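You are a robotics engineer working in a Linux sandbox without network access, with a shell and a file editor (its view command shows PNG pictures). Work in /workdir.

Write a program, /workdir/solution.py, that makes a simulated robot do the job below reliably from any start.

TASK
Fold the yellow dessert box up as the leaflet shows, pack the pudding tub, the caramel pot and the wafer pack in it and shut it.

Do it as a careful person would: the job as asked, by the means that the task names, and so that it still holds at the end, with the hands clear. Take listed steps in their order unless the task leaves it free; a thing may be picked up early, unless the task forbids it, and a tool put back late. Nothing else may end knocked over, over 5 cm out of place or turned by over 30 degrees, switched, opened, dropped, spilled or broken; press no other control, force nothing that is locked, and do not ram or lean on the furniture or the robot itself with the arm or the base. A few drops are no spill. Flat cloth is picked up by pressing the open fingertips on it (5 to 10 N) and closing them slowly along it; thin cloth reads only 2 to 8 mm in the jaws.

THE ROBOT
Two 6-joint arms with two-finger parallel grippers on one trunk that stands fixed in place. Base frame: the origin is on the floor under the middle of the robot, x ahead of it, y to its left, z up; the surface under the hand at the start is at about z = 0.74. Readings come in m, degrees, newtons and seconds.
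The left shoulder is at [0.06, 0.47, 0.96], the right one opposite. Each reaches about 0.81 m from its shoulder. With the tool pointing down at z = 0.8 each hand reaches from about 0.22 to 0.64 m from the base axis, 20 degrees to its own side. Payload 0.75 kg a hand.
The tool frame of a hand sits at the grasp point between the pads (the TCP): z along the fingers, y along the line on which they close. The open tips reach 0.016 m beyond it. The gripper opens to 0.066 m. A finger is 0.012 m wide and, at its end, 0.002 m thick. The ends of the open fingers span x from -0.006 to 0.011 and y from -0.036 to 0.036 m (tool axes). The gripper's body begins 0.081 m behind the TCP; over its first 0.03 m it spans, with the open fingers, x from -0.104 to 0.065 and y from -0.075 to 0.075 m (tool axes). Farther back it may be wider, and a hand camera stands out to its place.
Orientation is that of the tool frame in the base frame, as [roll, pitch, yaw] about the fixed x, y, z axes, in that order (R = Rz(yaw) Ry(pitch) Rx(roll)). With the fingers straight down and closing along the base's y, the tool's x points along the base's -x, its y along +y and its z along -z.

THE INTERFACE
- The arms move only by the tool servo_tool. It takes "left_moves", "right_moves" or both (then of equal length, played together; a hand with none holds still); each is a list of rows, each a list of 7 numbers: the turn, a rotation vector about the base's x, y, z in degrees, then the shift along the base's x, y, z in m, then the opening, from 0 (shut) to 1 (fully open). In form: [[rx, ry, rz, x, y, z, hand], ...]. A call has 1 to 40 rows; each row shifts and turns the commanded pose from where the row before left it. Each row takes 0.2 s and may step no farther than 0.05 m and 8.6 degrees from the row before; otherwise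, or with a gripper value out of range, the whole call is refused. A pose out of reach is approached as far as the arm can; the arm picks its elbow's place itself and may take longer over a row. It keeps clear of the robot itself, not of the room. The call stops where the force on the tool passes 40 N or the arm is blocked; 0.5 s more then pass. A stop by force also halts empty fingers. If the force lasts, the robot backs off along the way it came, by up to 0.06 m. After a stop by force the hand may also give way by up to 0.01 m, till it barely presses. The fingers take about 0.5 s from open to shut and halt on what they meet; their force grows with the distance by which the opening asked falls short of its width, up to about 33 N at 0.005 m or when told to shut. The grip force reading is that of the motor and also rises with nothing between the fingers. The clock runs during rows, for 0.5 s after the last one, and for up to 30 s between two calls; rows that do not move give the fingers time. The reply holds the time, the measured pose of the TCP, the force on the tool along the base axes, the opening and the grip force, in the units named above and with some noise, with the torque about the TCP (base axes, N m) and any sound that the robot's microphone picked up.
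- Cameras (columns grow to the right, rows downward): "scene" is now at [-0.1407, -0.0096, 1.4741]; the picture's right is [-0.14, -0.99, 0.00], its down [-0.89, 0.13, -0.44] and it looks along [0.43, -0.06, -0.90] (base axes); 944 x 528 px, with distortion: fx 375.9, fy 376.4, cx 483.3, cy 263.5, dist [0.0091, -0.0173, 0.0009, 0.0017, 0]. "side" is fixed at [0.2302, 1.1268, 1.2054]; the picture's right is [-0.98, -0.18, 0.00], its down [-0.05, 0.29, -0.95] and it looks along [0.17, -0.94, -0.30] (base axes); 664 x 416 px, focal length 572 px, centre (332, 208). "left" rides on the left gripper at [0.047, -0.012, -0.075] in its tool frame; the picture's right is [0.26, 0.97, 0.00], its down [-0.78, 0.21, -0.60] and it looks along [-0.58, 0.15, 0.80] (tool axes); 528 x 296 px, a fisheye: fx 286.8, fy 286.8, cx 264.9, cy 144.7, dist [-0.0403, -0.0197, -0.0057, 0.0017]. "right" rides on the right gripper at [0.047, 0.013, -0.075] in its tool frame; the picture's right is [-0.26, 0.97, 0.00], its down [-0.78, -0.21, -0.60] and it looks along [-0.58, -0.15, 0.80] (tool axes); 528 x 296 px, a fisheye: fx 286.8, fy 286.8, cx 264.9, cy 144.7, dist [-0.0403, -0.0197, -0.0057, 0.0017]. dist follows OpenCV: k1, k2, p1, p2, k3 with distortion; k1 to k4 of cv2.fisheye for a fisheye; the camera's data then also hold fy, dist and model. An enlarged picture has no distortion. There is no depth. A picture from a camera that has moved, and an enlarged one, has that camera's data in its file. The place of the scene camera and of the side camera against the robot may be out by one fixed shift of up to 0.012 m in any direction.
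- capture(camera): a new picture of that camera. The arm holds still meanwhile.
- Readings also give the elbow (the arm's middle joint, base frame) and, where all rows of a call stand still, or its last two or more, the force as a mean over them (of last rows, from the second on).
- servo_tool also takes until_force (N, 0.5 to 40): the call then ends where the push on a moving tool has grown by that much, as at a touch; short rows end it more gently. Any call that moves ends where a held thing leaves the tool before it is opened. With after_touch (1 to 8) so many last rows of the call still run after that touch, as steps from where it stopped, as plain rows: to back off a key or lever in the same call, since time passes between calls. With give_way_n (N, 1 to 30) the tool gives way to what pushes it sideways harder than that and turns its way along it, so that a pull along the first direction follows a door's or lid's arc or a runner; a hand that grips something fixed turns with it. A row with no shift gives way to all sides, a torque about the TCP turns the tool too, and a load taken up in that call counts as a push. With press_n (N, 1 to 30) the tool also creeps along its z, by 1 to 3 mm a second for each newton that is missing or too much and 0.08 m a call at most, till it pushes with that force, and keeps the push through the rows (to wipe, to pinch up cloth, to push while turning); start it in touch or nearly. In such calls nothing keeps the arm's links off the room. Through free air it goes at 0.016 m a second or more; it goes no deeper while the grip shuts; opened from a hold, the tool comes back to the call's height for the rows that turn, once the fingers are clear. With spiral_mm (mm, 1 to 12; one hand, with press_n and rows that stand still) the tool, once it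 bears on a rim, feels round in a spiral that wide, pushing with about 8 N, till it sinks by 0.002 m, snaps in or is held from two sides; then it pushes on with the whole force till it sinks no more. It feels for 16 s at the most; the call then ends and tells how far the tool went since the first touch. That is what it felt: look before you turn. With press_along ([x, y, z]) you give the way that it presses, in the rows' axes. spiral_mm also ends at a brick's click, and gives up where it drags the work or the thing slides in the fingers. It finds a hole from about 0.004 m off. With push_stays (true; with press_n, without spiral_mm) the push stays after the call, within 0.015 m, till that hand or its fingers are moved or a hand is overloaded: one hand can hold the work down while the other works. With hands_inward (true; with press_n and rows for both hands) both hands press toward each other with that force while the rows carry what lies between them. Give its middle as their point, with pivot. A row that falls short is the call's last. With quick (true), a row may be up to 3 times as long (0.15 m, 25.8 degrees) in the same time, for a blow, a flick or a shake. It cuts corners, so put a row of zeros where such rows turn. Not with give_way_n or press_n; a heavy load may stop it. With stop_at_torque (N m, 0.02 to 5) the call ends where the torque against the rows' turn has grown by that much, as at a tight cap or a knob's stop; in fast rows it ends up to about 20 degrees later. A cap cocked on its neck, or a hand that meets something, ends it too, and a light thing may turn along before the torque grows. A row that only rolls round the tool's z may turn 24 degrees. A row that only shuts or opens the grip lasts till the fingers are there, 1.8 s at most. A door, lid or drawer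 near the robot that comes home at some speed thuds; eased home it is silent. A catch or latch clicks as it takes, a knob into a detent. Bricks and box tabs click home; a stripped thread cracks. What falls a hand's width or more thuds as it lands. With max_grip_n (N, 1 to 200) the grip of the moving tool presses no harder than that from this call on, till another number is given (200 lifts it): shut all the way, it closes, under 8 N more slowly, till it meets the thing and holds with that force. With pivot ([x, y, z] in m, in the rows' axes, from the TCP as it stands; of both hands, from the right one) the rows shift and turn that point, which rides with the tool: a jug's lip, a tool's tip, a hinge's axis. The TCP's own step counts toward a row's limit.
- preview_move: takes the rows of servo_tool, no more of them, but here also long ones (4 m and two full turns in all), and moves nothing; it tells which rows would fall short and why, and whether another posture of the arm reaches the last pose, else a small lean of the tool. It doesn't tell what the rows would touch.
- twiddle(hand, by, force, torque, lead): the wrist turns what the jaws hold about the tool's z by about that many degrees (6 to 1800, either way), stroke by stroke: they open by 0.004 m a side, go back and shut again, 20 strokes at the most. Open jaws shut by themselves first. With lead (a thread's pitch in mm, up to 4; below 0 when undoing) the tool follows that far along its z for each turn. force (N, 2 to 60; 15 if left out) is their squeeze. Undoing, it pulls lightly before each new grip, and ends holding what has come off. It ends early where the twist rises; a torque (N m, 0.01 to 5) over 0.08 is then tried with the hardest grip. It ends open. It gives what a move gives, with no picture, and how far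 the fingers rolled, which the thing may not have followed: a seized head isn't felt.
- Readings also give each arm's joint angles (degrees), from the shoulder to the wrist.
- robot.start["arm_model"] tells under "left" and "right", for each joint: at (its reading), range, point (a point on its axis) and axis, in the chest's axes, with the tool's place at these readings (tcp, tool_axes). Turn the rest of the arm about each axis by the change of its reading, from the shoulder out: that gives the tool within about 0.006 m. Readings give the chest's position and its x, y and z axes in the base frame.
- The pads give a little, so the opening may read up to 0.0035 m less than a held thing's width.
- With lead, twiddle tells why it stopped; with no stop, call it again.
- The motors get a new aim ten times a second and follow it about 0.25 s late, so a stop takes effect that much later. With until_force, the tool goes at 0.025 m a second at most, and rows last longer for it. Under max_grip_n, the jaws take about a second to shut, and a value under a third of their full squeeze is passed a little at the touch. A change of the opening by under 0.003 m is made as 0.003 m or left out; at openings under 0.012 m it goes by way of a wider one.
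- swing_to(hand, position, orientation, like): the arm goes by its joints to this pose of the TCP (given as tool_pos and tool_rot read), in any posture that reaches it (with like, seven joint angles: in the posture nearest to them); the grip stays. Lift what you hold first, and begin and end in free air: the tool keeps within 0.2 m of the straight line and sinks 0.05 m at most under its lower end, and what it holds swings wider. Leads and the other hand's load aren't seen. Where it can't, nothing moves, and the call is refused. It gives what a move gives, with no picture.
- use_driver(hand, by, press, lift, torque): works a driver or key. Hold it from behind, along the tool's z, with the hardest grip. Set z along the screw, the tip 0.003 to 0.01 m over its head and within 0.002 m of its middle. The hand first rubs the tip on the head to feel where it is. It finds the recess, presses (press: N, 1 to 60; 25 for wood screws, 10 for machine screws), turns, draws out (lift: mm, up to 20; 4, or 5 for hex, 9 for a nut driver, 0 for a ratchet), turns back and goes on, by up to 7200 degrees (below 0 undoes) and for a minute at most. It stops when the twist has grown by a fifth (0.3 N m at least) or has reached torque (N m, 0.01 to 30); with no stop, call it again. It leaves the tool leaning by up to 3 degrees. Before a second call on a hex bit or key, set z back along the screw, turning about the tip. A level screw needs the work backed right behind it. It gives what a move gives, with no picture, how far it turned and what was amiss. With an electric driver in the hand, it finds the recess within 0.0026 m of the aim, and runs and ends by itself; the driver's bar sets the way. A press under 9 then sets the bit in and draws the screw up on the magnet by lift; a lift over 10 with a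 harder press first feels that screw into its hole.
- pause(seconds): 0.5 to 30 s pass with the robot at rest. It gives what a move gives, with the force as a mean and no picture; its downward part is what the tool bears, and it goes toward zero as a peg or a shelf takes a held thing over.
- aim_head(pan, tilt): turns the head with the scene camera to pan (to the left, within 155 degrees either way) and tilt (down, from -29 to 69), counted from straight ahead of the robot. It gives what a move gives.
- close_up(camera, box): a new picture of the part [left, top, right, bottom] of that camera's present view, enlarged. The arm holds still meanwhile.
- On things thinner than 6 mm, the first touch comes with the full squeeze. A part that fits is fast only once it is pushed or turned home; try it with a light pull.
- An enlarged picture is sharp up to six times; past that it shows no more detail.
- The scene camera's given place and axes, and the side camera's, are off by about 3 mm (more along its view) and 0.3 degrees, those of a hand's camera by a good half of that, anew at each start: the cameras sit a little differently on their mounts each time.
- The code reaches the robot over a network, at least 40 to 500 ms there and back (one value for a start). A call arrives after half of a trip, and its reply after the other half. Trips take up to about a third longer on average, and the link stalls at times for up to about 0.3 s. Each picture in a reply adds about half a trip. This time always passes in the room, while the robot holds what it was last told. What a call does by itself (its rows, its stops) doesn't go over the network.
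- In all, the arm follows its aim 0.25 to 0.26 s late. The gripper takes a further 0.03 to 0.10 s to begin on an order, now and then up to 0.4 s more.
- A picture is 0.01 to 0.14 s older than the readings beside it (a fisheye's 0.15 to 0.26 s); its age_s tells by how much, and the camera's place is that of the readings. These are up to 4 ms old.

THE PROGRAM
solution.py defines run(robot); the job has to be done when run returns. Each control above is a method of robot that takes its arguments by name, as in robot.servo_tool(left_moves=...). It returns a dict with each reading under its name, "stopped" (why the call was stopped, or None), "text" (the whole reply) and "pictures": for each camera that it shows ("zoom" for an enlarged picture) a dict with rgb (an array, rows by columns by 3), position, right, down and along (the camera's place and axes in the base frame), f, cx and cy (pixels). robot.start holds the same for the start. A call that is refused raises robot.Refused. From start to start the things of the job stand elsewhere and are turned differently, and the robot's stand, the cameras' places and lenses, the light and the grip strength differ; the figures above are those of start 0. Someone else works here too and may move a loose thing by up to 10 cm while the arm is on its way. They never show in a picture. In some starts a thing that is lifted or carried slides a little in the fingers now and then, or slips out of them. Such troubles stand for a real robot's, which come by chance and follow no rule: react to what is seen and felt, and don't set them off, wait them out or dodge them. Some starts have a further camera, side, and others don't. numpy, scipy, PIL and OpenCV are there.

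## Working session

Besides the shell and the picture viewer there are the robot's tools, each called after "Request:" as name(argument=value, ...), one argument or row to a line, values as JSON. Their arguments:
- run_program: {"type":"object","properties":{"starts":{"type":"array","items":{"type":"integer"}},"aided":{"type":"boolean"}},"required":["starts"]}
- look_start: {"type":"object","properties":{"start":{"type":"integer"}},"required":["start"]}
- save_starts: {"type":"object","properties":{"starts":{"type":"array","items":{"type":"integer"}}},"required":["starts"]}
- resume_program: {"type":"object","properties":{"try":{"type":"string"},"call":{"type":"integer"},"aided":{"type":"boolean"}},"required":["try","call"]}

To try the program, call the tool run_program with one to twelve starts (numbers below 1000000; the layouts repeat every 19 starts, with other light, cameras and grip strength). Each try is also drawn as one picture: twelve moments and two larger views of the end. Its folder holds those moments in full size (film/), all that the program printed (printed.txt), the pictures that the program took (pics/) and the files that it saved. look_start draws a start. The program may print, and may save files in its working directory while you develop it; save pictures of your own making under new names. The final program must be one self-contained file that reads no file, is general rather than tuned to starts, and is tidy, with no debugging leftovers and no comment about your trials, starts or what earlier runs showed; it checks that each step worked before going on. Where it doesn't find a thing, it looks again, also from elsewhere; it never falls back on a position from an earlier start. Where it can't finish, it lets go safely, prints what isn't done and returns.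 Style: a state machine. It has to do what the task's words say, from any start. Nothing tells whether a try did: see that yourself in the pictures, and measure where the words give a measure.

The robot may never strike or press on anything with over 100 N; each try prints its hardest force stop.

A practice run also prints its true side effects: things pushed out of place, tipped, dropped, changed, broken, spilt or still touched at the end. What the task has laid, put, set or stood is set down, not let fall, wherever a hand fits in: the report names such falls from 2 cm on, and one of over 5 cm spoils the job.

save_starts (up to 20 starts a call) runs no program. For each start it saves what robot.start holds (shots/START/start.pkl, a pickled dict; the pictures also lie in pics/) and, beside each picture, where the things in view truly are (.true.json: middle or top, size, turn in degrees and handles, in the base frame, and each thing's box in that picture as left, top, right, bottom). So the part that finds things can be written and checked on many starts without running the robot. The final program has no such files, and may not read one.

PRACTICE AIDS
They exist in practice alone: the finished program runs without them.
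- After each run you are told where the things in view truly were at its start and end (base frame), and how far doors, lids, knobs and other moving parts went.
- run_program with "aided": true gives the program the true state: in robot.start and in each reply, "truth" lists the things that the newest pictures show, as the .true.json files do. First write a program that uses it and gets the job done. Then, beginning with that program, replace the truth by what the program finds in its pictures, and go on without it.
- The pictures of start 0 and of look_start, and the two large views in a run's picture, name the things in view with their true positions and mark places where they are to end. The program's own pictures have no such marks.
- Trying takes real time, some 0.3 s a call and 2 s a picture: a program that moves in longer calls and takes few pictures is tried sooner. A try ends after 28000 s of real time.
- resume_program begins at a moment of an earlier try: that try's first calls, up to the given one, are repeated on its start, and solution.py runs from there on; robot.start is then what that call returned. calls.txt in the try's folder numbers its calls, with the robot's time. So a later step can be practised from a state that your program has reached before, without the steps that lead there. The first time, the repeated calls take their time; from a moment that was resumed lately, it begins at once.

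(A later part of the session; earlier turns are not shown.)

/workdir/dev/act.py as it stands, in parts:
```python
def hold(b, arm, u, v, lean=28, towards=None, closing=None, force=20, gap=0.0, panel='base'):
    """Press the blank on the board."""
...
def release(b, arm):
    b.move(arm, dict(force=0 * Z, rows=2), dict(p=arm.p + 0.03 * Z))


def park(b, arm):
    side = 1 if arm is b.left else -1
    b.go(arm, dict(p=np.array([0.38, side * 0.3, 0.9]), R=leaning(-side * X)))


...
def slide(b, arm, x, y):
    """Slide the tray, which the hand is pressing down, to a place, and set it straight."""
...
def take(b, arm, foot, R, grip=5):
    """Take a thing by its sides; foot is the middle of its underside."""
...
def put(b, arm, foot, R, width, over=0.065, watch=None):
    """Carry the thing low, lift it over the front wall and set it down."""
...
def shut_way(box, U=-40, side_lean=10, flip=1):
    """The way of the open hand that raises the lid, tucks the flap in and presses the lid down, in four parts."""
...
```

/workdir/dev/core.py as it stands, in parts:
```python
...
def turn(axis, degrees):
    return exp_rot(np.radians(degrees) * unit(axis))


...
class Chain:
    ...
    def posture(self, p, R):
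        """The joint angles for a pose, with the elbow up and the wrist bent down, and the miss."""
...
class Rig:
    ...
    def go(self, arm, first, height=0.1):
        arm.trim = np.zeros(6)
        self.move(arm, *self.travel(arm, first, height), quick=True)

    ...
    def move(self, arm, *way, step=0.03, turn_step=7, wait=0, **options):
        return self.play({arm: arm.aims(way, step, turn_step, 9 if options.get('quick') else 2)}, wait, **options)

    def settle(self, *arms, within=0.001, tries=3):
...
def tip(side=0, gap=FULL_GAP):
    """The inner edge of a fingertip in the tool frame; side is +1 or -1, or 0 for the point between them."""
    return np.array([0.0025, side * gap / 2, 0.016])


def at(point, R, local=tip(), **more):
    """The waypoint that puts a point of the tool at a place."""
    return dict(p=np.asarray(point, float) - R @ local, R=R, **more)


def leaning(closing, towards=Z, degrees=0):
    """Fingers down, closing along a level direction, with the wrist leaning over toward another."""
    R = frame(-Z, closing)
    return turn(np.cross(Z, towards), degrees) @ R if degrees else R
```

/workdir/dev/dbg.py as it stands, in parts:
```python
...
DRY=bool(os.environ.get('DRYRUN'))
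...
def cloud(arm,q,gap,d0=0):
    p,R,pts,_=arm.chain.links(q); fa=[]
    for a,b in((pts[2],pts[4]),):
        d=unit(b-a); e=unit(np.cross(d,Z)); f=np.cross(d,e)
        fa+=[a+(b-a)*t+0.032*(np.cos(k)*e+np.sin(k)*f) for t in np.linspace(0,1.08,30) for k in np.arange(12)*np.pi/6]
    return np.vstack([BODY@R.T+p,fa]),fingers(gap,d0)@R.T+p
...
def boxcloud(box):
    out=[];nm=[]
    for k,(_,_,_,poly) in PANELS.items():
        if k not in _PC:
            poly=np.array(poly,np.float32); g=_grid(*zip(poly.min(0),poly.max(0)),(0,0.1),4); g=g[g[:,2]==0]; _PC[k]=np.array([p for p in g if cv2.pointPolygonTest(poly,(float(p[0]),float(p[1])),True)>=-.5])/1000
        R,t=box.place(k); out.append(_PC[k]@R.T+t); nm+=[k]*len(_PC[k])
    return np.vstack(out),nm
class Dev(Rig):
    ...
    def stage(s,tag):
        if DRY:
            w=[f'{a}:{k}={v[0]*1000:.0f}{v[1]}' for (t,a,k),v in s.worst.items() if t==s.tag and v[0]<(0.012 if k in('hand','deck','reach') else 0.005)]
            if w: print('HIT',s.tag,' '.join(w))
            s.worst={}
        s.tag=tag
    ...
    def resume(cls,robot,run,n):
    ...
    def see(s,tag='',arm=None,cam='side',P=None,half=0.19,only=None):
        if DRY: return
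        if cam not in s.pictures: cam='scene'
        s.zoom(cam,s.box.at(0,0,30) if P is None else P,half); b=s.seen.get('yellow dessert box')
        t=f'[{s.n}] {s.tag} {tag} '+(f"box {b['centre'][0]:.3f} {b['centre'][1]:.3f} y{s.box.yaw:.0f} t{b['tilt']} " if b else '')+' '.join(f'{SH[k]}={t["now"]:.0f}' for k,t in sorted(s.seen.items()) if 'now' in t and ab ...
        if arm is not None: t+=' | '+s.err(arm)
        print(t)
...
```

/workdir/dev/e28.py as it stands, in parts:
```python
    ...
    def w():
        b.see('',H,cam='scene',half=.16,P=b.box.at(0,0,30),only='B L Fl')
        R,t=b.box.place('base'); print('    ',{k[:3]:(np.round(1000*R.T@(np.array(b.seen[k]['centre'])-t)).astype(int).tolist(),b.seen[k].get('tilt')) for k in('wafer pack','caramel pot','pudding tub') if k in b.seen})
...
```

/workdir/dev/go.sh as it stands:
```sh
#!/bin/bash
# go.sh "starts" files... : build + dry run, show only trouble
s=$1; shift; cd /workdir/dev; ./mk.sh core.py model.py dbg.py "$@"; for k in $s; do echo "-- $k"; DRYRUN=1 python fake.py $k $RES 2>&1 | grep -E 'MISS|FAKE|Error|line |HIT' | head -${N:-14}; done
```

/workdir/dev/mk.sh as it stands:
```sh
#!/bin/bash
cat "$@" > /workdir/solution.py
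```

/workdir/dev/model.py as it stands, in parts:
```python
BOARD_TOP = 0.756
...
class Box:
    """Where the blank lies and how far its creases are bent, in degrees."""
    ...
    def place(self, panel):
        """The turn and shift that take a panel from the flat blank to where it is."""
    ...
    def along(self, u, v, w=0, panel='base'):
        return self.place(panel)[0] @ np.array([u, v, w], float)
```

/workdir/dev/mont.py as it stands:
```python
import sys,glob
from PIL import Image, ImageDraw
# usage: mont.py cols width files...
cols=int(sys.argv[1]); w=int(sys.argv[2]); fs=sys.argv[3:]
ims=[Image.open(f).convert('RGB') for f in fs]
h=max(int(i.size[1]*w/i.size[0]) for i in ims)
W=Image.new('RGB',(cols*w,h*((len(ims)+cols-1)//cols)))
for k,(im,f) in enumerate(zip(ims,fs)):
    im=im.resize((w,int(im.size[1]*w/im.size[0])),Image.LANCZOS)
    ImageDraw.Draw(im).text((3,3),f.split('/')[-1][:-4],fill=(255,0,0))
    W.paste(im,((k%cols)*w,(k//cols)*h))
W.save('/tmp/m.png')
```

```bash
cd /workdir/dev; cat vis0.py e9.py an13.py; for f in e15 e21 e22 e23 e24 e25; do echo "## $f"; cat $f.py; done
```

```text
class Camera:
    """One picture with its lens and pose."""
    def __init__(self, pic):
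        self.rgb = np.asarray(pic['rgb'])
        self.p = np.array(pic['position'], float)
        self.R = Rot.from_matrix(np.array([pic['right'], pic['down'], pic['along']], float).T).as_matrix()
        self.f = np.array([pic['f'], pic.get('fy', pic['f'])], float)
        self.c = np.array([pic['cx'], pic['cy']], float) - 0.5
        self.k = np.array(pic['dist'], float) if pic.get('dist') is not None else None
        self.fisheye = pic.get('model') == 'fisheye'
        self.size = np.array(self.rgb.shape[1::-1])

    def image(self, Q):
        """Pixels of points that are given in the camera's axes."""
        if self.fisheye:
            r = np.hypot(Q[:, 0], Q[:, 1]) + 1e-12
            t = np.minimum(np.arctan2(r, Q[:, 2]), 1.3)
            xy = Q[:, :2] * (t * (1 + np.polyval(np.r_[self.k[::-1], 0], t * t)) / r)[:, None]
        else:
            xy = Q[:, :2] / np.maximum(Q[:, 2:], 1e-3)
            if self.k is not None:
                k1, k2, p1, p2, k3 = self.k
                x, y = xy.T
                s = np.minimum(x * x + y * y, 2.5)
                g = 1 + s * (k1 + s * (k2 + s * k3))
                xy = np.c_[x * g + 2 * p1 * x * y + p2 * (s + 2 * x * x), y * g + p1 * (s + 2 * y * y) + 2 * p2 * x * y]
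        return xy * self.f + self.c

    def project(self, P):
        return self.image((np.atleast_2d(P) - self.p) @ self.R)

    def sees(self, px, margin=2):
        return ((px >= margin) & (px <= self.size - 1 - margin)).all(-1)

def sample(img, px):
    px = np.asarray(px, np.float32)
    flat = px.reshape(-1, 2); n=len(flat)
    pad = np.resize(flat, (-(-n // 1000) * 1000, 2)).reshape(-1, 1000, 2)
    out = cv2.remap(img, pad, None, cv2.INTER_LINEAR, borderMode=cv2.BORDER_REPLICATE)
    return out.reshape((-1,) + img.shape[2:])[:n].reshape(px.shape[:-1] + img.shape[2:])
HALF=[(32,168),(35,171),(67,171),(70,168),(86,168),(89,116),(94,116),(94,68),None,(95.3,65),(95.3,123),(128,123),(137.7,103.5),(137.7,64.5),(139.7,64.5),(139.7,-63.5),(137.7,-64.5),(137.7,-98.5),(128,-118),(95.3,-118),None,(87.5,-121.7),(93.3,-122.8),(99.8,-126.7),(110.7,-137.4),(118.7,-149.3),(126.6,-164.4),(126.6,-215.5),(87.5,-231.8),(87.5,-238),(82,-239),(70,-277)]
def outline(step=5):
    segs=[((-32,168),(32,168)),((70,-277),(-70,-277))]
    for a,b in zip(HALF,HALF[1:]):
        if a and b and a not in[(94,116),(95.3,65)]: segs+=[(a,b),((-b[0],b[1]),(-a[0],a[1]))]
    P=[];N=[];I=[]
    for k,(a,b) in enumerate(segs):
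        a,b=np.array(a,float),np.array(b,float); L=np.linalg.norm(b-a)
        if L<8: continue
        n=int(L/step); t=(b-a)/L
        for i in range(n): P.append(a+t*(2+(L-4)*(i+.5)/n)); N.append([-t[1],t[0]]); I.append(k)
    return np.array(P)/1000,np.array(N),np.array(I),segs
def yellow(rgb):
    f=rgb.astype(np.float32); return np.minimum(f[...,0],1.3*f[...,1])-f[...,2]
def edges(cam,Y,P,N,reach):
    px=cam.project(P); T=np.cross([0,0,1],N); t=cam.project(P+0.001*T)-px; n=np.c_[t[:,1],-t[:,0]]; n/=np.linalg.norm(n,axis=1)[:,None]+1e-12
    n*=np.sign(((cam.project(P+0.001*N)-px)*n).sum(1))[:,None]
    s=np.arange(-reach-3,reach+3.1,0.5); q=px[:,None]+s[None,:,None]*n[:,None]; y=sample(Y,q); br=sample(cam.rgb.astype(np.float32).max(2),q+4*n[:,None])
    d=y[:,2:-10]-y[:,10:-2]; d1=y[:,4:-8]-y[:,8:-4]
    ok=(d>0.55*y[:,2:-10])&(d>30)&(br[:,6:-6]>0.6*y[:,2:-10])&cam.sees(q[:,6:-6],3)
    sc=np.where(ok,d1,0); j=sc.argmax(1); i=np.arange(len(j)); good=(sc[i,j]>0)&(j>0)&(j<sc.shape[1]-1)
    j=np.clip(j,1,sc.shape[1]-2); a,b,c=d1[i,j-1],d1[i,j],d1[i,j+1]
    off=s[6:-6][j]+0.25*np.clip((a-c)/np.minimum(a-2*b+c,-1e-6),-1,1)
    return good,px+off[:,None]*n,n
def fit_cam(cam,P,N,reaches=(30,20,12,6,4,3,3)):
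    from scipy.optimize import least_squares
    Y=yellow(cam.rgb); p0,R0=cam.p.copy(),cam.R.copy(); x=np.zeros(6)
    def put(x): cam.p=p0+x[:3]; cam.R=Rot.from_rotvec(x[3:]).as_matrix()@R0
    for r in reaches:
        g,q,n=edges(cam,Y,P,N,r)
        def res(x):
            put(x); return np.r_[((cam.project(P[g])-q[g])*n[g]).sum(1),x[:3]/0.01*r/6,x[3:]/0.06*r/6]
        o=least_squares(res,x,loss='cauchy',f_scale=max(0.4,r/6),x_scale=[.01]*3+[.05]*3); x=o.x; e=res(x)[:-6]
    return g,q,n,e,np.linalg.inv(o.jac.T@o.jac)
def run(robot):
    b=Bot(robot); rng=np.random.default_rng(1)
    c=np.array(truth(robot.start)['yellow dessert box']['centre']) if 'yellow dessert box' in truth(robot.start) else None
    log=[]
    for h,sg in(('left',1),('right',-1)):
        o='right' if h=='left' else 'left'
        b.swing(o,[0.3,-sg*0.45,1.05],DOWN)
        a=b.a[h]; cam=robot.start['pictures'][h]; p0,R0=np.array(robot.start[h+'_tool_pos']),rpy(robot.start[h+'_tool_rot'])
        off=R0.T@(np.array(cam['position'])-p0); al=unit(R0.T@(np.array(cam['along'])-0.2*np.array(cam['down'])))
        n=0
        while n<22:
            z=[rng.uniform(-0.8,0.9),-sg*rng.uniform(-0.2,1.3),-1]; t=rng.uniform(-np.pi,np.pi)
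            R=frame(z,y=[np.cos(t),np.sin(t),0]); d=R@al
            if d[2]>-0.7: continue
            tg=c+[rng.uniform(-.03,.03),rng.uniform(-.08,.06),0]; p=tg-rng.uniform(0.2,0.27)*d-R@off
            pts=p+np.array([[x,y,zz] for x in(-.11,.07) for y in(-.08,.08) for zz in(-.08,-.2)]+[[0,.04,.02],[0,-.04,.02]])@R.T
            if pts[:,2].min()<0.82 or pts[:,0].max()>c[0]+0.2 or ((pts[:,0]<0.22)&(pts[:,2]<0.87)).any(): continue
            q,e=a.k.ik(p,R,a.k.q0,200)
            if e>1e-4 or abs(q[3])>1.9 or abs(q[5])>2.9 or q[2]<0.35: continue
            try: b.swing(h,p,R)
            except robot.Refused as ex: print(ex); continue
            b.call('pause',seconds=0.5); r=b.call('capture',camera=h); n+=1
            log.append((h,r))
    b.swing('right',[0.3,-0.45,1.05],DOWN); b.call('aim_head',pan=-5,tilt=52); log.append(('scene',b.call('capture',camera='scene')))
    log.append(('zoom',b.zoom('scene',c+[0,-.05,0],0.3)))
    pickle.dump((robot.start,log),open('cal.pkl','wb'))
exec(open('an11.py').read().split("print('grav'")[0])
P2,N2,I,segs=outline(); sid=np.where(I<2,I,2+(I-2)//2); ns=sid.max()+1
tt=np.zeros(len(I))
for k in set(I):
    m=I==k; tt[m]=np.linspace(-1,1,m.sum())*(1 if k%2==0 or k<2 else -1)*(k>=2)
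def run(free):
    NP=6*16+2*ns+1; x=np.zeros(NP); poses={}
    pri=np.r_[np.tile(1/np.array([3,3,3,3,3,3,2,2,2,.3,.3,.3,1 if 'l' in free else 1e-4,2 if 'l' in free else 1e-4,2 if 'l' in free else 1e-4,.3]),6),np.ones(2*ns)*(3 if 'o' in free else 1e4),1]
    for it in range(6):
        H=np.diag(pri**2); gr=pri**2*x; cost=0; n=0; allr=[]
        for i,(k,S) in enumerate(G):
            for q,cp,cR,d,g,sg,W in S:
                m=d['g']; cam=Camera(d['pic']); f0,c0=cam.f.copy(),cam.c.copy()
                yaw=np.arctan2(*(d['P'][1]-d['P'][0])[1::-1]); N=np.c_[N2,0*I]@rv([0,0,np.degrees(yaw)]).T
                def r(z,o=0):
                    p,R=k.fk(q+np.radians(z[:6])); cam.p=p+R@(cp+z[6:9]/1000); cam.R=R@rv(z[9:12])@cR; cam.f=f0*(1+z[12]/100); cam.c=c0+z[13:15]
                    off=(x[96+sid]+x[96+ns+sid]*tt+o)/1000
                    return ((cam.project((d['P']+N*off[:,None])[m])-d['q'][m])*d['n'][m]).sum(1)+z[15]
                z=x[16*i:16*i+16]; r0=r(z); A=np.zeros((m.sum(),NP))
                for j in range(16): A[:,16*i+j]=(r(z+1e-3*np.eye(16)[j])-r0)/1e-3
                dn=(r(z,0.01)-r0)/0.01; A[np.arange(m.sum()),96+sid[m]]=dn; A[np.arange(m.sum()),96+ns+sid[m]]=dn*tt[m]
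                w=1/(1+(r0/0.7)**2); H+=A.T@(w[:,None]*A); gr+=A.T@(w*r0); allr+=list(r0)
        x-=np.linalg.solve(H,gr)
    print(free,'med px',np.median(np.abs(allr)),np.percentile(np.abs(allr),90)); print(np.round(x[:96].reshape(6,16),2))
    if 'o' in free:
        for s in sorted(set(sid)): print(segs[s if s<2 else 2+(s-2)*2],np.round(x[96+s],2),np.round(x[96+ns+s],2))
run('');run('l');run('lo')
## e15
def run(robot):
    b=Dev(robot); A=b.right; H=b.left
    b.stage('drag'); drag(b,b.box.x-0.038,-0.09); b.see()
    b.stage('pin'); hold(b,A,118,-133,lean=0,closing=(0,1),gap=0.064)
    b.stage('book'); scoop(b,H,('side',1),b.box.on(('side',-1),-139.7,30),36,lean=20,moment=0.25,pace=4,back=True,watch=lambda:b.see('top',H))
    b.see('down'); release(b,A); b.see('free'); park(b,A)
    b.stage('hold'); hold(b,H,-20,40)
    # friction lifts at the lid end
    b.stage('lid')
    for k in range(3):
        scoop(b,A,'back',b.box.on('flap',0,-277.4),9,tilt=(10,0,20)[k],lean=0,under=0,moment=0.12,pace=2,back=True,watch=lambda:b.see('top',A,only='B L Fl'))
    for s in NEAR,FAR:
        b.stage(f'side{s}'); scoop(b,A,('side',s),b.box.on(('side',s),s*139.7,-38),130,lean=10 if s<0 else 18,under=0.01 if s<0 else 0,watch=lambda:b.see('top',A,only='Sn Sf'))
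    b.see('rest')
    b.stage('')
## e21
def run(robot):
    b=Dev.resume(robot,'024_start3',49); A=b.right; H=b.left
    for s in NEAR,FAR:
        b.stage(f'side{s}'); scoop(b,A,('side',s),b.box.on(('side',s),s*139.7,-38),150,lean=10 if s<0 else 18,under=0,press=10 if s<0 else 15,watch=lambda:b.see('top',A))
        b.see('rest')
    b.stage('')
## e22
def run(robot):
    b=Dev.resume(robot,'034_start3',65); A=b.right; H=b.left
    for s in FAR,NEAR:
        b.stage(f'bear{s}'); fold_ear(b,A,('back ear',s),watch=lambda:b.see('top',A,cam='scene',only='Sn Sf BEn BEf'))
    b.stage('swap'); release(b,H); park(b,H); drag(b,0.405,-0.04); b.see(); hold(b,A,0,-38,lean=26,towards=(0,-1))
    for s in FAR,NEAR:
        b.stage(f'fear{s}'); fold_ear(b,H,('front ear',s),lean=22 if s>0 else 15,watch=lambda:b.see('top',H,cam='scene',only='Sn Sf FEn FEf'))
    w=lambda:b.see('top',H,only='Sn Sf FEn FEf F T I',half=0.15,cam='scene')
    b.stage('grip'); park(b,H); release(b,A); grip_side(b,A); b.see('',A)
    b.stage('raise'); raise_front(b,H,A); w()
    b.stage('roll'); roll_front(b,H,A,watch=w); w()
    b.stage('')
## e23
def run(robot):
    b=Dev.resume(robot,'036_start3',122); A=b.right; H=b.left; box=b.box
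    w=lambda t='':b.see(t,H,only='Sn Sf FEn FEf F T I',half=0.12,cam='scene')
    def finger(v, height, gap, fv=0, fz=0, lean=0, **more):
        R = leaning(box.along(0, 1), box.along(0, 1), lean)
        return at(box.at(12, v, height), R, tip(-1, gap / 1000), gap=gap / 1000, force=box.along(0, fv, fz), **more)
    b.stage('low'); b.move(H,finger(39,3.5,30,0,-8,0,rows=5),wait=2); w('down')
    b.move(H,finger(39,5,30,rows=2),finger(54,5,14,rows=4),finger(63.3,5,0,rows=4),wait=5); w('pinch')
    b.move(H,finger(49,5,20,rows=4),wait=2); w('ease'); b.move(H,finger(63.3,5,0,rows=3),wait=5); w('again')
    b.move(H,finger(63.3,5,0,lean=8,rows=4),wait=3); w('lean+')
    b.move(H,finger(63.3,5,0,rows=3),finger(50,5,27,rows=3),wait=3); w('open')
    b.stage('')
## e24
def run(robot):
    b=Dev.resume(robot,'039_start3',134); A=b.right; H=b.left
    b.stage('free'); b.move(H,dict(p=H.p+0.07*Z,gap=0.035)); b.move(A,dict(force=0*Z),dict(gap=0.04,rows=3),dict(p=A.p-0.07*A.R[:,2])); park(b,A); b.see(only='F T I Sn Sf')
    b.stage('rim'); press_rim(b,H); b.see('top',H,only='F T I'); release(b,H); b.see(only='F T I')
    b.stage('back'); raise_back(b,A,H,watch=lambda:b.see('top',A,cam='scene',half=.3,P=b.box.at(0,-100,50),only='B L Fl')); b.see(cam='scene',half=.3,P=b.box.at(0,-100,50),only='B L Fl')
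    w=lambda:b.see('top',A,cam='scene',half=.2,P=b.box.at(0,-130,100),only='B L Fl Wn Wf')
    for s in NEAR,FAR:
        b.stage(f'wing{s}'); fold_wing(b,A,s,watch=w); w()
    b.stage('flap'); fold_flap(b,A,watch=w); w()
    b.stage('')
## e25
def run(robot):
    b=Dev.resume(robot,'040_start3',160); A=b.right; H=b.left; b.box.bends['lid']=6
    w=lambda:b.see('top',A,cam='scene',half=.2,P=b.box.at(0,-130,100),only='B L Fl Wn Wf')
    for s in NEAR,FAR:
        w(); b.stage(f'wing{s}'); fold_wing(b,A,s,watch=w)
    w(); b.stage('')
```

View /workdir/start0/pics/000_scene.png

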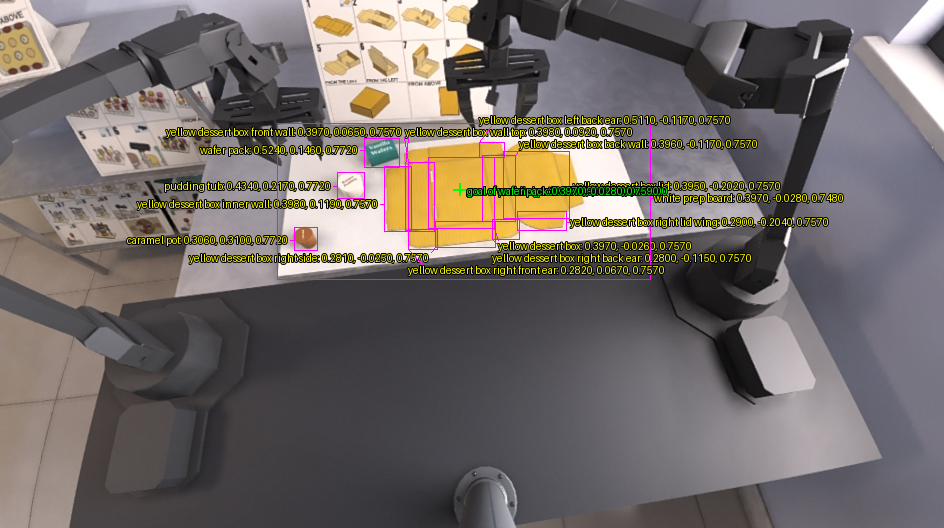

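```bash
cd /workdir; ls runs/049_start3 runs/049_start3/pics | head -40; cat runs/049_start3/printed.txt; tail -5 runs/049_start3/calls.txt | cut -c1-200; ls runs | head -60 | tr '\n' ' '
```

```text
runs/049_start3:
calls.txt
film
film.png
pics
printed.txt
snap.pkl
solution.py

runs/049_start3/pics:
265_zoom.json
265_zoom.png
272_zoom.json
272_zoom.png
283_zoom.json
283_zoom.png
285_zoom.json
285_zoom.png
287_zoom.json
287_zoom.png
300_zoom.json
300_zoom.png
302_zoom.json
302_zoom.png
304_zoom.json
304_zoom.png
316_zoom.json
316_zoom.png
318_zoom.json
318_zoom.png
320_zoom.json
320_zoom.png
322_zoom.json
322_zoom.png
[218] slide  box 0.400 0.009 y1 t0 B=26 L=16 Fl=39 | e[ 0  0 -2] r[0 0 0] F[ 0 -1 -5] g59.7/0
     {'waf': ([13, 216, 15], 0), 'car': ([172, 227, 15], 0), 'pud': ([-91, 140, 15], 0)}
   grip e[-2  1  0] r[0 0 0] F[-7  5  3] g39.3/3
[228] wafer pack  box 0.400 0.009 y1 t0 B=26 L=16 Fl=39 | e[1 0 0] r[0 0 0] F[-8  9  0] g39.3/3
     {'waf': ([48, -8, 80], 0), 'car': ([172, 227, 15], 0), 'pud': ([-91, 140, 15], 0)}
[230] wafer pack  box 0.400 0.009 y1 t0 B=26 L=15 Fl=39 | e[ 0 -2  1] r[-1  0  0] F[ 8 -8  5] g39.4/4
     {'waf': ([47, -10, 18], 0), 'car': ([172, 227, 15], 0), 'pud': ([-91, 140, 15], 0)}
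[232] wafer pack  box 0.401 0.009 y1 t0 B=26 L=16 Fl=39 | e[-2 -1 -3] r[0 0 0] F[ 4 -5 -5] g49.0/0
     {'waf': ([47, -10, 18], 0), 'car': ([171, 227, 15], 0), 'pud': ([-92, 140, 15], 0)}
   grip e[ 2 -2  1] r[0 0 0] F[-8  5  2] g36.4/5
[244] caramel pot  box 0.401 0.009 y1 t0 B=26 L=16 Fl=39 | e[ 0  0 -2] r[0 0 0] F[  9 -14  -2] g36.4/5
     {'waf': ([47, -10, 18], 0), 'car': ([-1, -23, 77], 0), 'pud': ([-92, 140, 15], 0)}
[246] caramel pot  box 0.401 0.009 y1 t0 B=26 L=16 Fl=39 | e[0 0 3] r[0 0 0] F[-3  4  4] g36.4/6
     {'waf': ([47, -10, 18], 0), 'car': ([-1, -23, 18], 0), 'pud': ([-92, 140, 15], 0)}
[248] caramel pot  box 0.401 0.009 y1 t0 B=26 L=16 Fl=39 | e[1 1 0] r[0 0 0] F[  7 -11  -3] g49.1/0
     {'waf': ([47, -10, 18], 0), 'car': ([-1, -22, 18], 0), 'pud': ([-92, 140, 15], 0)}
   grip e[1 0 0] r[0 0 0] F[ 1 -2  4] g50.0/4
[259] pudding tub  box 0.401 0.009 y1 t0 B=26 L=16 Fl=39 | e[-1  1 -1] r[0 0 0] F[ 4 -6 -5] g50.0/3
     {'waf': ([47, -10, 18], 0), 'car': ([-1, -22, 18], 0), 'pud': ([-52, -2, 80], 0)}
[261] pudding tub  box 0.401 0.009 y1 t0 B=26 L=16 Fl=39 | e[ 1 -2  5] r[0 0 0] F[ 1 -2  3] g50.0/3
     {'waf': ([47, -10, 18], 0), 'car': ([-1, -22, 18], 0), 'pud': ([-51, -5, 23], 1)}
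[263] pudding tub  box 0.401 0.009 y1 t0 B=26 L=16 Fl=39 | e[0 0 3] r[0 0 0] F[ 4 -7 -4] g62.6/0
     {'waf': ([47, -10, 18], 0), 'car': ([-1, -22, 18], 0), 'pud': ([-51, -3, 18], 0)}
[265] pudding tub  box 0.401 0.009 y1 t0 B=26 L=16 Fl=39 | e[ 0  0 -1] r[0 0 1] F[ 8 -3 -1] g62.6/0
     {'waf': ([47, -10, 18], 0), 'car': ([-1, -22, 18], 0), 'pud': ([-51, -3, 18], 0)}
261 487.2 s close_up
262 490.4 s servo_tool
263 490.5 s close_up
264 492.9 s servo_tool
265 493.0 s close_up
002_start0 003_start0 004_start0 005_start0 006_start0 007_start0 008_start0 008_start21 009_start0 010_start6 011_start6 012_start6 013_start6 014_start6 015_start6 016_start0 016_start3 016_start6 017_start0 018_start0 019_start0 020_start0 021_start0 022_start0 023_start0 023_start3 023_start6 024_start3 025_start3 026_start3 027_start3 028_start3 029_start3 030_start3 031_start3 032_start3 033_start3 034_start3 035_start3 036_start3 037_start3 038_start3 039_start3 040_start3 041_start3 042_start3 043_start3 044_start3 045_start3 046_start3 047_start3 048_start3 049_start3 
```

```bash
cd /workdir; cat runs/049_start3/pics/322_zoom.json | head -c 600; cd dev; python mont.py 2 700 ../runs/049_start3/pics/322_zoom.png ../runs/048_start3/pics/$(ls ../runs/048_start3/pics | grep png | tail -1); grep -l . /dev/null; ls ../runs/002_start0/pics ../runs/003_start0/pics | head -40
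```

```text
{"position": [-0.1275, -0.0001, 1.4863], "right": [-0.0006, -1.0, 0.0], "down": [-0.8153, 0.0005, -0.579], "along": [0.579, -0.0003, -0.8153], "f": 2563.8, "cx": 499.9, "cy": 336.0, "age_s": 0.024}../runs/002_start0/pics:
000_left.json
000_left.png
000_right.json
000_right.png
000_scene.json
000_scene.png
000_side.json
000_side.png
003_scene.json
003_scene.png
004_zoom.json
004_zoom.png
005_zoom.json
005_zoom.png
006_zoom.json
006_zoom.png
007_zoom.json
007_zoom.png
008_zoom.json
008_zoom.png
009_zoom.json
009_zoom.png
010_zoom.json
010_zoom.png
011_zoom.json
011_zoom.png
012_zoom.json
012_zoom.png

../runs/003_start0/pics:
000_left.json
000_left.png
000_right.json
000_right.png
000_scene.json
000_scene.png
000_side.json
000_side.png
007_scene.json
```

View /tmp/m.png

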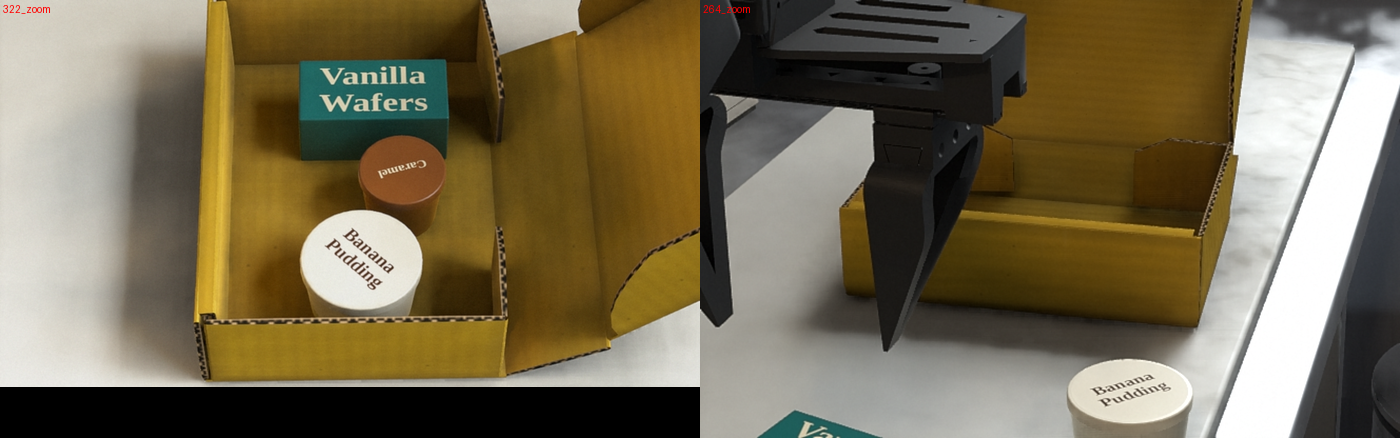

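```bash
cd /workdir/dev; ./mk.sh core.py model.py dbg.py act.py e28.py; cat > an18.py <<'EOF'
import runpy,numpy as np,os,itertools
os.environ['DRYRUN']='1'
M=runpy.run_path('/workdir/solution.py'); globals().update(M)
b=Dev.resume(None,'048_start3',212); A,H=b.right,b.left
def rch(a,p,R): return (0.60-np.linalg.norm(p-0.216*R[:,2]-a.chain.points[1]))*1000
for y in(-0.025,):
  box=Box(0.40,y,0,b.box.bends)
  for hu,hl,hflip,tw in((30,50,1,0),(30,50,-1,0),(0,55,1,-.3),(0,55,-1,-.3),(30,45,-1,-.3)):
    R=leaning(box.along(-tw*hflip*-1,hflip),box.along(tw,1),hl); w=at(box.at(hu,63,51),R,tip()); q,m=H.chain.posture(w['p'],R); LC=cKDTree(np.vstack(cloud(H,q,0.0)))
    print('L',hu,hl,hflip,tw,np.round(np.degrees(q[3:])),round(m,3),'low',np.round(cloud(H,q,0)[0][:,2].min()-BOARD_TOP,3))
    for U,sl,flip in((-20,10,1),(0,15,1),(-20,10,-1)):
        way=sum(shut_way(box,U,sl,flip),[]); r=[]
        for k in way:
            qa,ma=A.chain.posture(k['p'],k['R']); bc,nm=boxcloud(k['shape']); sel=[n in('lid','flap',('wing',1)) for n in nm]; cl=np.vstack(cloud(A,qa,0.066))
            r.append([LC.query(cl)[0].min()*1000,LC.query(bc[sel])[0].min()*1000,rch(A,k['p'],k['R']),np.degrees(qa[4]),175-abs(np.degrees(qa[5])),np.maximum(cl[:,0]-0.19,cl[:,2]-0.833).min()*1000,-ma*1000])
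        r=np.array(r); print('    R',U,sl,flip,'hand,card,reach,wrist,roll,deck,miss',np.round(r.min(0)),r.argmin(0)[:3])
EOF
python an18.py
```

```text
L 30 50 1 0 [ 75.  40. -23.] 0.0 low 0.056
    R -20 10 1 hand,card,reach,wrist,roll,deck,miss [  2.   6.  19.  29. 113. 108.  -0.] [22 21 19]
    R 0 15 1 hand,card,reach,wrist,roll,deck,miss [  1.   6.  21.  24. 111. 120.  -0.] [20 21 19]
    R -20 10 -1 hand,card,reach,wrist,roll,deck,miss [ 2.  6. 22. 28.  0. 64. -2.] [22 21 19]
L 30 50 -1 0 [ 76.  40. 156.] 0.0 low 0.056
    R -20 10 1 hand,card,reach,wrist,roll,deck,miss [  2.   6.  19.  29. 113. 108.  -0.] [18 21 19]
    R 0 15 1 hand,card,reach,wrist,roll,deck,miss [  1.   6.  21.  24. 111. 120.  -0.] [20 21 19]
    R -20 10 -1 hand,card,reach,wrist,roll,deck,miss [ 2.  6. 22. 28.  0. 64. -2.] [18 21 19]
L 0 55 1 -0.3 [119.  29. -52.] 0.0 low 0.045
    R -20 10 1 hand,card,reach,wrist,roll,deck,miss [  0.   4.  19.  29. 113. 108.  -0.] [22 16 19]
    R 0 15 1 hand,card,reach,wrist,roll,deck,miss [  0.   4.  21.  24. 111. 120.  -0.] [19 16 19]
    R -20 10 -1 hand,card,reach,wrist,roll,deck,miss [ 0.  4. 22. 28.  0. 64. -2.] [22 16 19]
L 0 55 -1 -0.3 [120.  29. 127.] 0.0 low 0.045
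    R -20 10 1 hand,card,reach,wrist,roll,deck,miss [  0.   4.  19.  29. 113. 108.  -0.] [22 16 19]
    R 0 15 1 hand,card,reach,wrist,roll,deck,miss [  0.   4.  21.  24. 111. 120.  -0.] [19 16 19]
    R -20 10 -1 hand,card,reach,wrist,roll,deck,miss [ 0.  4. 22. 28.  0. 64. -2.] [22 16 19]
L 30 45 -1 -0.3 [ 79.  22. 168.] 0.0 low 0.067
    R -20 10 1 hand,card,reach,wrist,roll,deck,miss [  0.   0.  19.  29. 113. 108.  -0.] [19 13 19]
    R 0 15 1 hand,card,reach,wrist,roll,deck,miss [  1.   0.  21.  24. 111. 120.  -0.] [20 13 19]
    R -20 10 -1 hand,card,reach,wrist,roll,deck,miss [ 0.  0. 22. 28.  0. 64. -2.] [19 13 19]
```

```bash
cd /workdir/dev; sed -i 's/((30,50,1,0),(30,50,-1,0),(0,55,1,-.3),(0,55,-1,-.3),(30,45,-1,-.3))/((60,50,1,0),(70,50,1,0),(60,45,1,.2),(50,50,1,.2))/; s/((-20,10,1),(0,15,1),(-20,10,-1))/((-20,10,1),(-10,15,1),(-35,10,1))/' an18.py; python an18.py
```

```text
L 60 50 1 0 [ 70.  43. -18.] 0.0 low 0.056
    R -20 10 1 hand,card,reach,wrist,roll,deck,miss [  3.   6.  19.  29. 113. 108.  -0.] [22 21 19]
    R -10 15 1 hand,card,reach,wrist,roll,deck,miss [  2.   6.  25.  23. 110. 110.  -0.] [22 21 19]
    R -35 10 1 hand,card,reach,wrist,roll,deck,miss [ 18.   6.  27.  27. 111.  93.  -0.] [22 21 19]
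L 70 50 1 0 [ 69.  44. -16.] 0.0 low 0.056
    R -20 10 1 hand,card,reach,wrist,roll,deck,miss [ 13.   6.  19.  29. 113. 108.  -0.] [22 21 19]
    R -10 15 1 hand,card,reach,wrist,roll,deck,miss [  8.   6.  25.  23. 110. 110.  -0.] [22 21 19]
    R -35 10 1 hand,card,reach,wrist,roll,deck,miss [ 28.   6.  27.  27. 111.  93.  -0.] [22 21 19]
L 60 45 1 0.2 [ 55.  53. -11.] 0.0 low 0.067
    R -20 10 1 hand,card,reach,wrist,roll,deck,miss [ 12.   2.  19.  29. 113. 108.  -0.] [22 16 19]
    R -10 15 1 hand,card,reach,wrist,roll,deck,miss [  9.   2.  25.  23. 110. 110.  -0.] [22 16 19]
    R -35 10 1 hand,card,reach,wrist,roll,deck,miss [ 21.   2.  27.  27. 111.  93.  -0.] [19 16 19]
L 50 50 1 0.2 [ 63.  53. -19.] 0.0 low 0.056
    R -20 10 1 hand,card,reach,wrist,roll,deck,miss [ 12.   3.  19.  29. 113. 108.  -0.] [22 16 19]
    R -10 15 1 hand,card,reach,wrist,roll,deck,miss [ 11.   3.  25.  23. 110. 110.  -0.] [22 16 19]
    R -35 10 1 hand,card,reach,wrist,roll,deck,miss [ 21.   3.  27.  27. 111.  93.  -0.] [22 16 19]
```

```bash
cd /workdir/dev; cat >> act.py <<'EOF'


def steady(b, arm, force=12, u=65):
    """Press on the far end of the rim, leaning well out of the lid's way."""
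    box = b.box
    R = leaning(box.along(0, 1), box.along(0, 1), 50)
    b.go(arm, at(box.at(u, 66, 70), R, gap=0))
    b.settle(arm, within=0.0015)
    b.move(arm, at(box.at(u, 63.5, 52), R, step=0.008), dict(force=-force * Z), wait=2)
EOF
cat > e29.py <<'EOF'
def run(robot):
    b=Dev.resume(robot,'048_start3',212); A=b.right; H=b.left
    def w():
        b.see('',H,cam='scene',half=.16,P=b.box.at(0,0,30),only='B L Fl')
        R,t=b.box.place('base'); print('    ',{k[:3]:np.round(1000*R.T@(np.array(b.seen[k]['centre'])-t)).astype(int).tolist() for k in('wafer pack','caramel pot','pudding tub') if k in b.seen})
    b.stage('slide'); hold(b,H,0,-30,lean=22,towards=(0,1),gap=0.06,force=8); slide(b,H,0.39,-0.005); release(b,H); b.move(H,dict(p=H.p+0.05*Z))
    for name,u,v,width in(('wafer pack',47,-8,.04),('caramel pot',-1,-22,.04),('pudding tub',-51,-2,.054)):
        b.stage(name); t=b.T[name]; box=b.box; foot=np.r_[t['centre'][:2],BOARD_TOP]; b.held=name
        R=leaning(box.along(-1,0),box.along(0,1),10) if name[0]=='w' else leaning(box.along(0,1),box.along(-1,0),8)
        if name[0]=='w': yaws=[t['yaw']-90-box.yaw+k for k in(0,180)]
        else: yaws=[0,30,-30]
        R0=min((turn(Z,y)@R for y in yaws),key=lambda R0:abs(H.chain.posture(foot,R0)[0][5]-H.chain.posture(box.at(u,v),R)[0][5])+1000*H.chain.posture(foot,R0)[1])
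        take(b,H,foot,R0); put(b,H,box.at(u,v,3),R,width)
        if DRY: b.T[name]=dict(t,centre=box.at(u,v,19))
    w(); b.stage('steady'); steady(b,H); w()
    w=lambda:(b.see('',A,cam='scene',half=.16,P=b.box.at(0,0,60),only='B L Fl Wn Wf'))
    rise,over,tuck,dip,home=shut_way(b.box,U=-28)
    b.stage('shut'); b.go(A,rise[0],height=0.2); b.move(A,*rise[1:],step=0.012); w()
    for k in over+tuck+dip+home:
        b.move(A,k,step=0.006,wait=1); w()
    b.move(A,dict(force=0*Z,rows=2),dict(p=A.p+0.05*Z,step=0.008)); w(); release(b,H); park(b,A); park(b,H); w(); b.see()
    b.stage('')
EOF
RES="048_start3 212" ./go.sh 3 act.py e29.py
```

```text
-- 3
HIT wafer pack l:('side', 1)=3@46,-2,26/137
HIT caramel pot l:reach=11@0,-21,90/59 l:wafer=-1@0,-22,27/60
HIT shut r:reach=10@-28,21,78/63 r:flap=1@-28,-229,90/-16
```

Request:
resume_program(
  try="048_start3",
  call=212,
  aided=true,
)

```text
start 3: the program ran to its end; ended at 548 s after 86 calls; force stops 0; side effects: none; picture: runs/050_start3/film.png
truly, at the start (base frame, m): yellow dessert box middle [0.445, -0.038, 0.757], turned -179.0 degrees; pudding tub middle [0.307, 0.147, 0.772], turned -135.0 degrees; yellow dessert box inside top [0.445, -0.04, 0.759], turned -179.0 degrees; caramel pot middle [0.568, 0.239, 0.772], turned 138.0 degrees; wafer pack middle [0.409, 0.225, 0.772], turned 167.0 degrees; yellow dessert box right side middle [0.329, -0.039, 0.757], turned to 0.0 degrees (shut 90.0, open 0.0); yellow dessert box right back ear middle [0.33, -0.13, 0.757], turned to 0.0 degrees (shut 90.0, open 0.0); yellow dessert box back wall middle [0.446, -0.129, 0.757], turned to -0.0 degrees (shut 90.0, open 0.0); yellow dessert box right front ear middle [0.328, 0.053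, 0.757], turned to -0.0 degrees (shut 90.0, open 0.0); white prep board middle [0.445, -0.04, 0.748], turned -89.0 degrees; yellow dessert box right lid wing middle [0.342, -0.218, 0.757], turned to 0.0 degrees (shut 90.0, open 0.0); yellow dessert box front wall middle [0.444, 0.053, 0.757], turned to -0.0 degrees (shut 90.0, open 0.0); yellow dessert box wall top middle [0.444, 0.08, 0.757], turned to -0.0 degrees (shut 90.0, open 0.0); yellow dessert box lid middle [0.447, -0.214, 0.757], turned to 0.0 degrees (shut 90.0, open 0.0); yellow dessert box inner wall middle [0.443, 0.107, 0.757], turned to 0.0 degrees (shut 90.0, open 0.0); yellow dessert box left side middle [0.561, -0.037, 0.757], turned to 0.0 degrees (shut 90.0, open 0.0)
truly, at the end (base frame, m): yellow dessert box middle [0.376, 0.014, 0.757], turned 159.0 degrees; pudding tub middle [0.325, 0.034, 0.775], turned -156.0 degrees; yellow dessert box inside top [0.376, 0.012, 0.759], turned 159.0 degrees; caramel pot middle [0.366, -0.004, 0.775], turned 86.0 degrees; wafer pack middle [0.418, -0.011, 0.775], turned -115.0 degrees; yellow dessert box left lid wing middle [0.433, -0.08, 0.855], turned to 92.9 degrees (shut 90.0, open 0.0); yellow dessert box right front ear middle [0.341, 0.095, 0.782], turned to 89.6 degrees (shut 90.0, open 0.0); yellow dessert box lid middle [0.346, -0.066, 0.855], turned to 50.4 degrees (shut 90.0, open 0.0); yellow dessert box wall top middle [0.399, 0.073, 0.806], turned to 84.1 degrees (shut 90.0, open 0.0); yellow dessert box front wall middle [0.4, 0.076, 0.782], turned to 89.4 degrees (shut 90.0, open 0.0); yellow dessert box inner wall middle [0.398, 0.069, 0.783], turned to 95.0 degrees (shut 90.0, open 0.0); yellow dessert box left back ear middle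 [0.413, -0.07, 0.782], turned to 86.2 degrees (shut 90.0, open 0.0); yellow dessert box lid flap middle [0.355, -0.043, 0.93], turned to 28.7 degrees (shut 90.0, open 0.0); yellow dessert box back wall middle [0.347, -0.063, 0.776], turned to 50.9 degrees (shut 90.0, open 0.0); yellow dessert box right side middle [0.291, 0.047, 0.782], turned to 89.0 degrees (shut 90.0, open 0.0); yellow dessert box right lid wing middle [0.272, -0.018, 0.855], turned to 92.0 degrees (shut 90.0, open 0.0)
truly, parts that move: yellow dessert box right side turns from 90 (shut) to 0 (open) degrees: 0 at the start, 0 to 89 on the way, 89 at the end; yellow dessert box right back ear turns from 90 (shut) to 0 (open) degrees: 0 at the start, 0 to 90.6 on the way, 89.1 at the end; yellow dessert box back wall turns from 90 (shut) to 0 (open) degrees: -0 at the start, -0 to 90.6 on the way, 50.9 at the end; yellow dessert box right front ear turns from 90 (shut) to 0 (open) degrees: -0 at the start, -0 to 89.6 on the way, 89.6 at the end; yellow dessert box right lid wing turns from 90 (shut) to 0 (open) degrees: 0 at the start, 0 to 92.3 on the way, 92 at the end; yellow dessert box front wall turns from 90 (shut) to 0 (open) degrees: -0 at the start, -0 to 89.4 on the way, 89.4 at the end; yellow dessert box wall top turns from 90 (shut) to 0 (open) degrees: -0 at the start, -0 to 84.1 on the way, 84.1 at the end; yellow dessert box lid turns from 90 (shut) to 0 (open) degrees: 0 at the start, 0 to 88.1 on the way, 50.4 at the end
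[263] pudding tub  box 0.391 -0.006 y4 t0 B=26 L=15 Fl=39 | e[ 1 -2  4] r[-1  0  0] F[  6 -11  -3] g62.7/0
     {'waf': [47, -10, 18], 'car': [-4, -21, 18], 'pud': [-54, 2, 18]}
[269] steady  box 0.391 -0.006 y4 t0 B=26 L=15 Fl=39 | e[ -4  14 -22] r[ 5 -2 -3] F[2 0 3] g0.0/19
     {'waf': [47, -10, 18], 'car': [-4, -21, 18], 'pud': [-54, 2, 18]}
[273] shut  box 0.387 0.007 y1 t0 B=90 Wf=93 L=57 Fl=40 Wn=92 | e[ 1 -1 -3] r[0 0 0] F[ -5 -11   2] g65.5/0
[275] shut  box 0.384 0.011 y-4 t0 B=90 Wf=93 L=56 Fl=40 Wn=92 | e[-1  0 -3] r[0 0 0] F[ -6 -12   1] g65.5/0
[277] shut  box 0.381 0.015 y-8 t0 B=90 Wf=93 L=64 Fl=40 Wn=92 | e[ 0 -2 -3] r[0 0 0] F[ -6 -15   1] g65.5/0
[279] shut  box 0.381 0.015 y-8 t0 B=90 Wf=93 L=69 Fl=40 Wn=92 | e[ 4 -5 -3] r[-1  0  0] F[ -9 -15   0] g65.5/0
[281] shut  box 0.382 0.013 y-8 t0 B=88 Wf=93 L=74 Fl=36 Wn=92 | e[11 -9  2] r[-1 -1 -1] F[ -5 -12   4] g65.3/0
[283] shut  box 0.384 0.009 y-9 t0 B=86 Wf=93 L=82 Fl=36 Wn=92 | e[ 15 -12   1] r[-2 -1 -1] F[-6 -9  3] g65.6/0
[285] shut  box 0.385 0.006 y-11 t0 B=88 Wf=93 L=88 Fl=12 Wn=92 | e[ 18 -16   2] r[-2 -1 -1] F[ -8 -17   6] g64.9/0
[287] shut  box 0.376 0.008 y-16 t0 B=88 Wf=93 L=88 Fl=20 Wn=92 | e[ 3 -3 -5] r[ 0  1 -1] F[ 9 17 -1] g65.5/0
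[289] shut  box 0.374 0.008 y-17 t0 B=89 Wf=93 L=86 Fl=24 Wn=92 | e[-2 -1 -7] r[0 1 0] F[ 7 14 -2] g65.5/0
[291] shut  box 0.374 0.016 y-21 t0 B=91 Wf=93 L=87 Fl=16 Wn=92 | e[ 0 -5  3] r[-1  1 -1] F[-1 -2 21] g66.0/1
[293] shut  box 0.374 0.017 y-21 t0 B=84 Wf=93 L=68 Fl=27 Wn=92 | e[ 2 -1 -5] r[0 0 0] F[ 4  6 -4] g65.6/0
[297] shut  box 0.376 0.014 y-21 t0 B=51 Wf=93 L=50 Fl=29 Wn=92 | e[ 1  0 -3] r[1 0 0] F[ 7  3 -1] g65.6/0
[298] shut  box 0.376 0.014 y-21 t0 B=51 F=89 I=95 BEf=86 Wf=93 L=50 Fl=29 FEn=90 Wn=92 Sn=89 T=84
```

```bash
cd /workdir/dev; ls ../runs/050_start3/pics/*.png | tail -16 | tr '\n' ' '; python mont.py 4 450 $(ls ../runs/050_start3/pics/*.png | tail -14 | head -12)
```

```text
../runs/050_start3/pics/266_zoom.png ../runs/050_start3/pics/320_zoom.png ../runs/050_start3/pics/327_zoom.png ../runs/050_start3/pics/331_zoom.png ../runs/050_start3/pics/333_zoom.png ../runs/050_start3/pics/335_zoom.png ../runs/050_start3/pics/337_zoom.png ../runs/050_start3/pics/339_zoom.png ../runs/050_start3/pics/342_zoom.png ../runs/050_start3/pics/344_zoom.png ../runs/050_start3/pics/346_zoom.png ../runs/050_start3/pics/348_zoom.png ../runs/050_start3/pics/350_zoom.png ../runs/050_start3/pics/352_zoom.png ../runs/050_start3/pics/356_zoom.png ../runs/050_start3/pics/357_zoom.png 
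```

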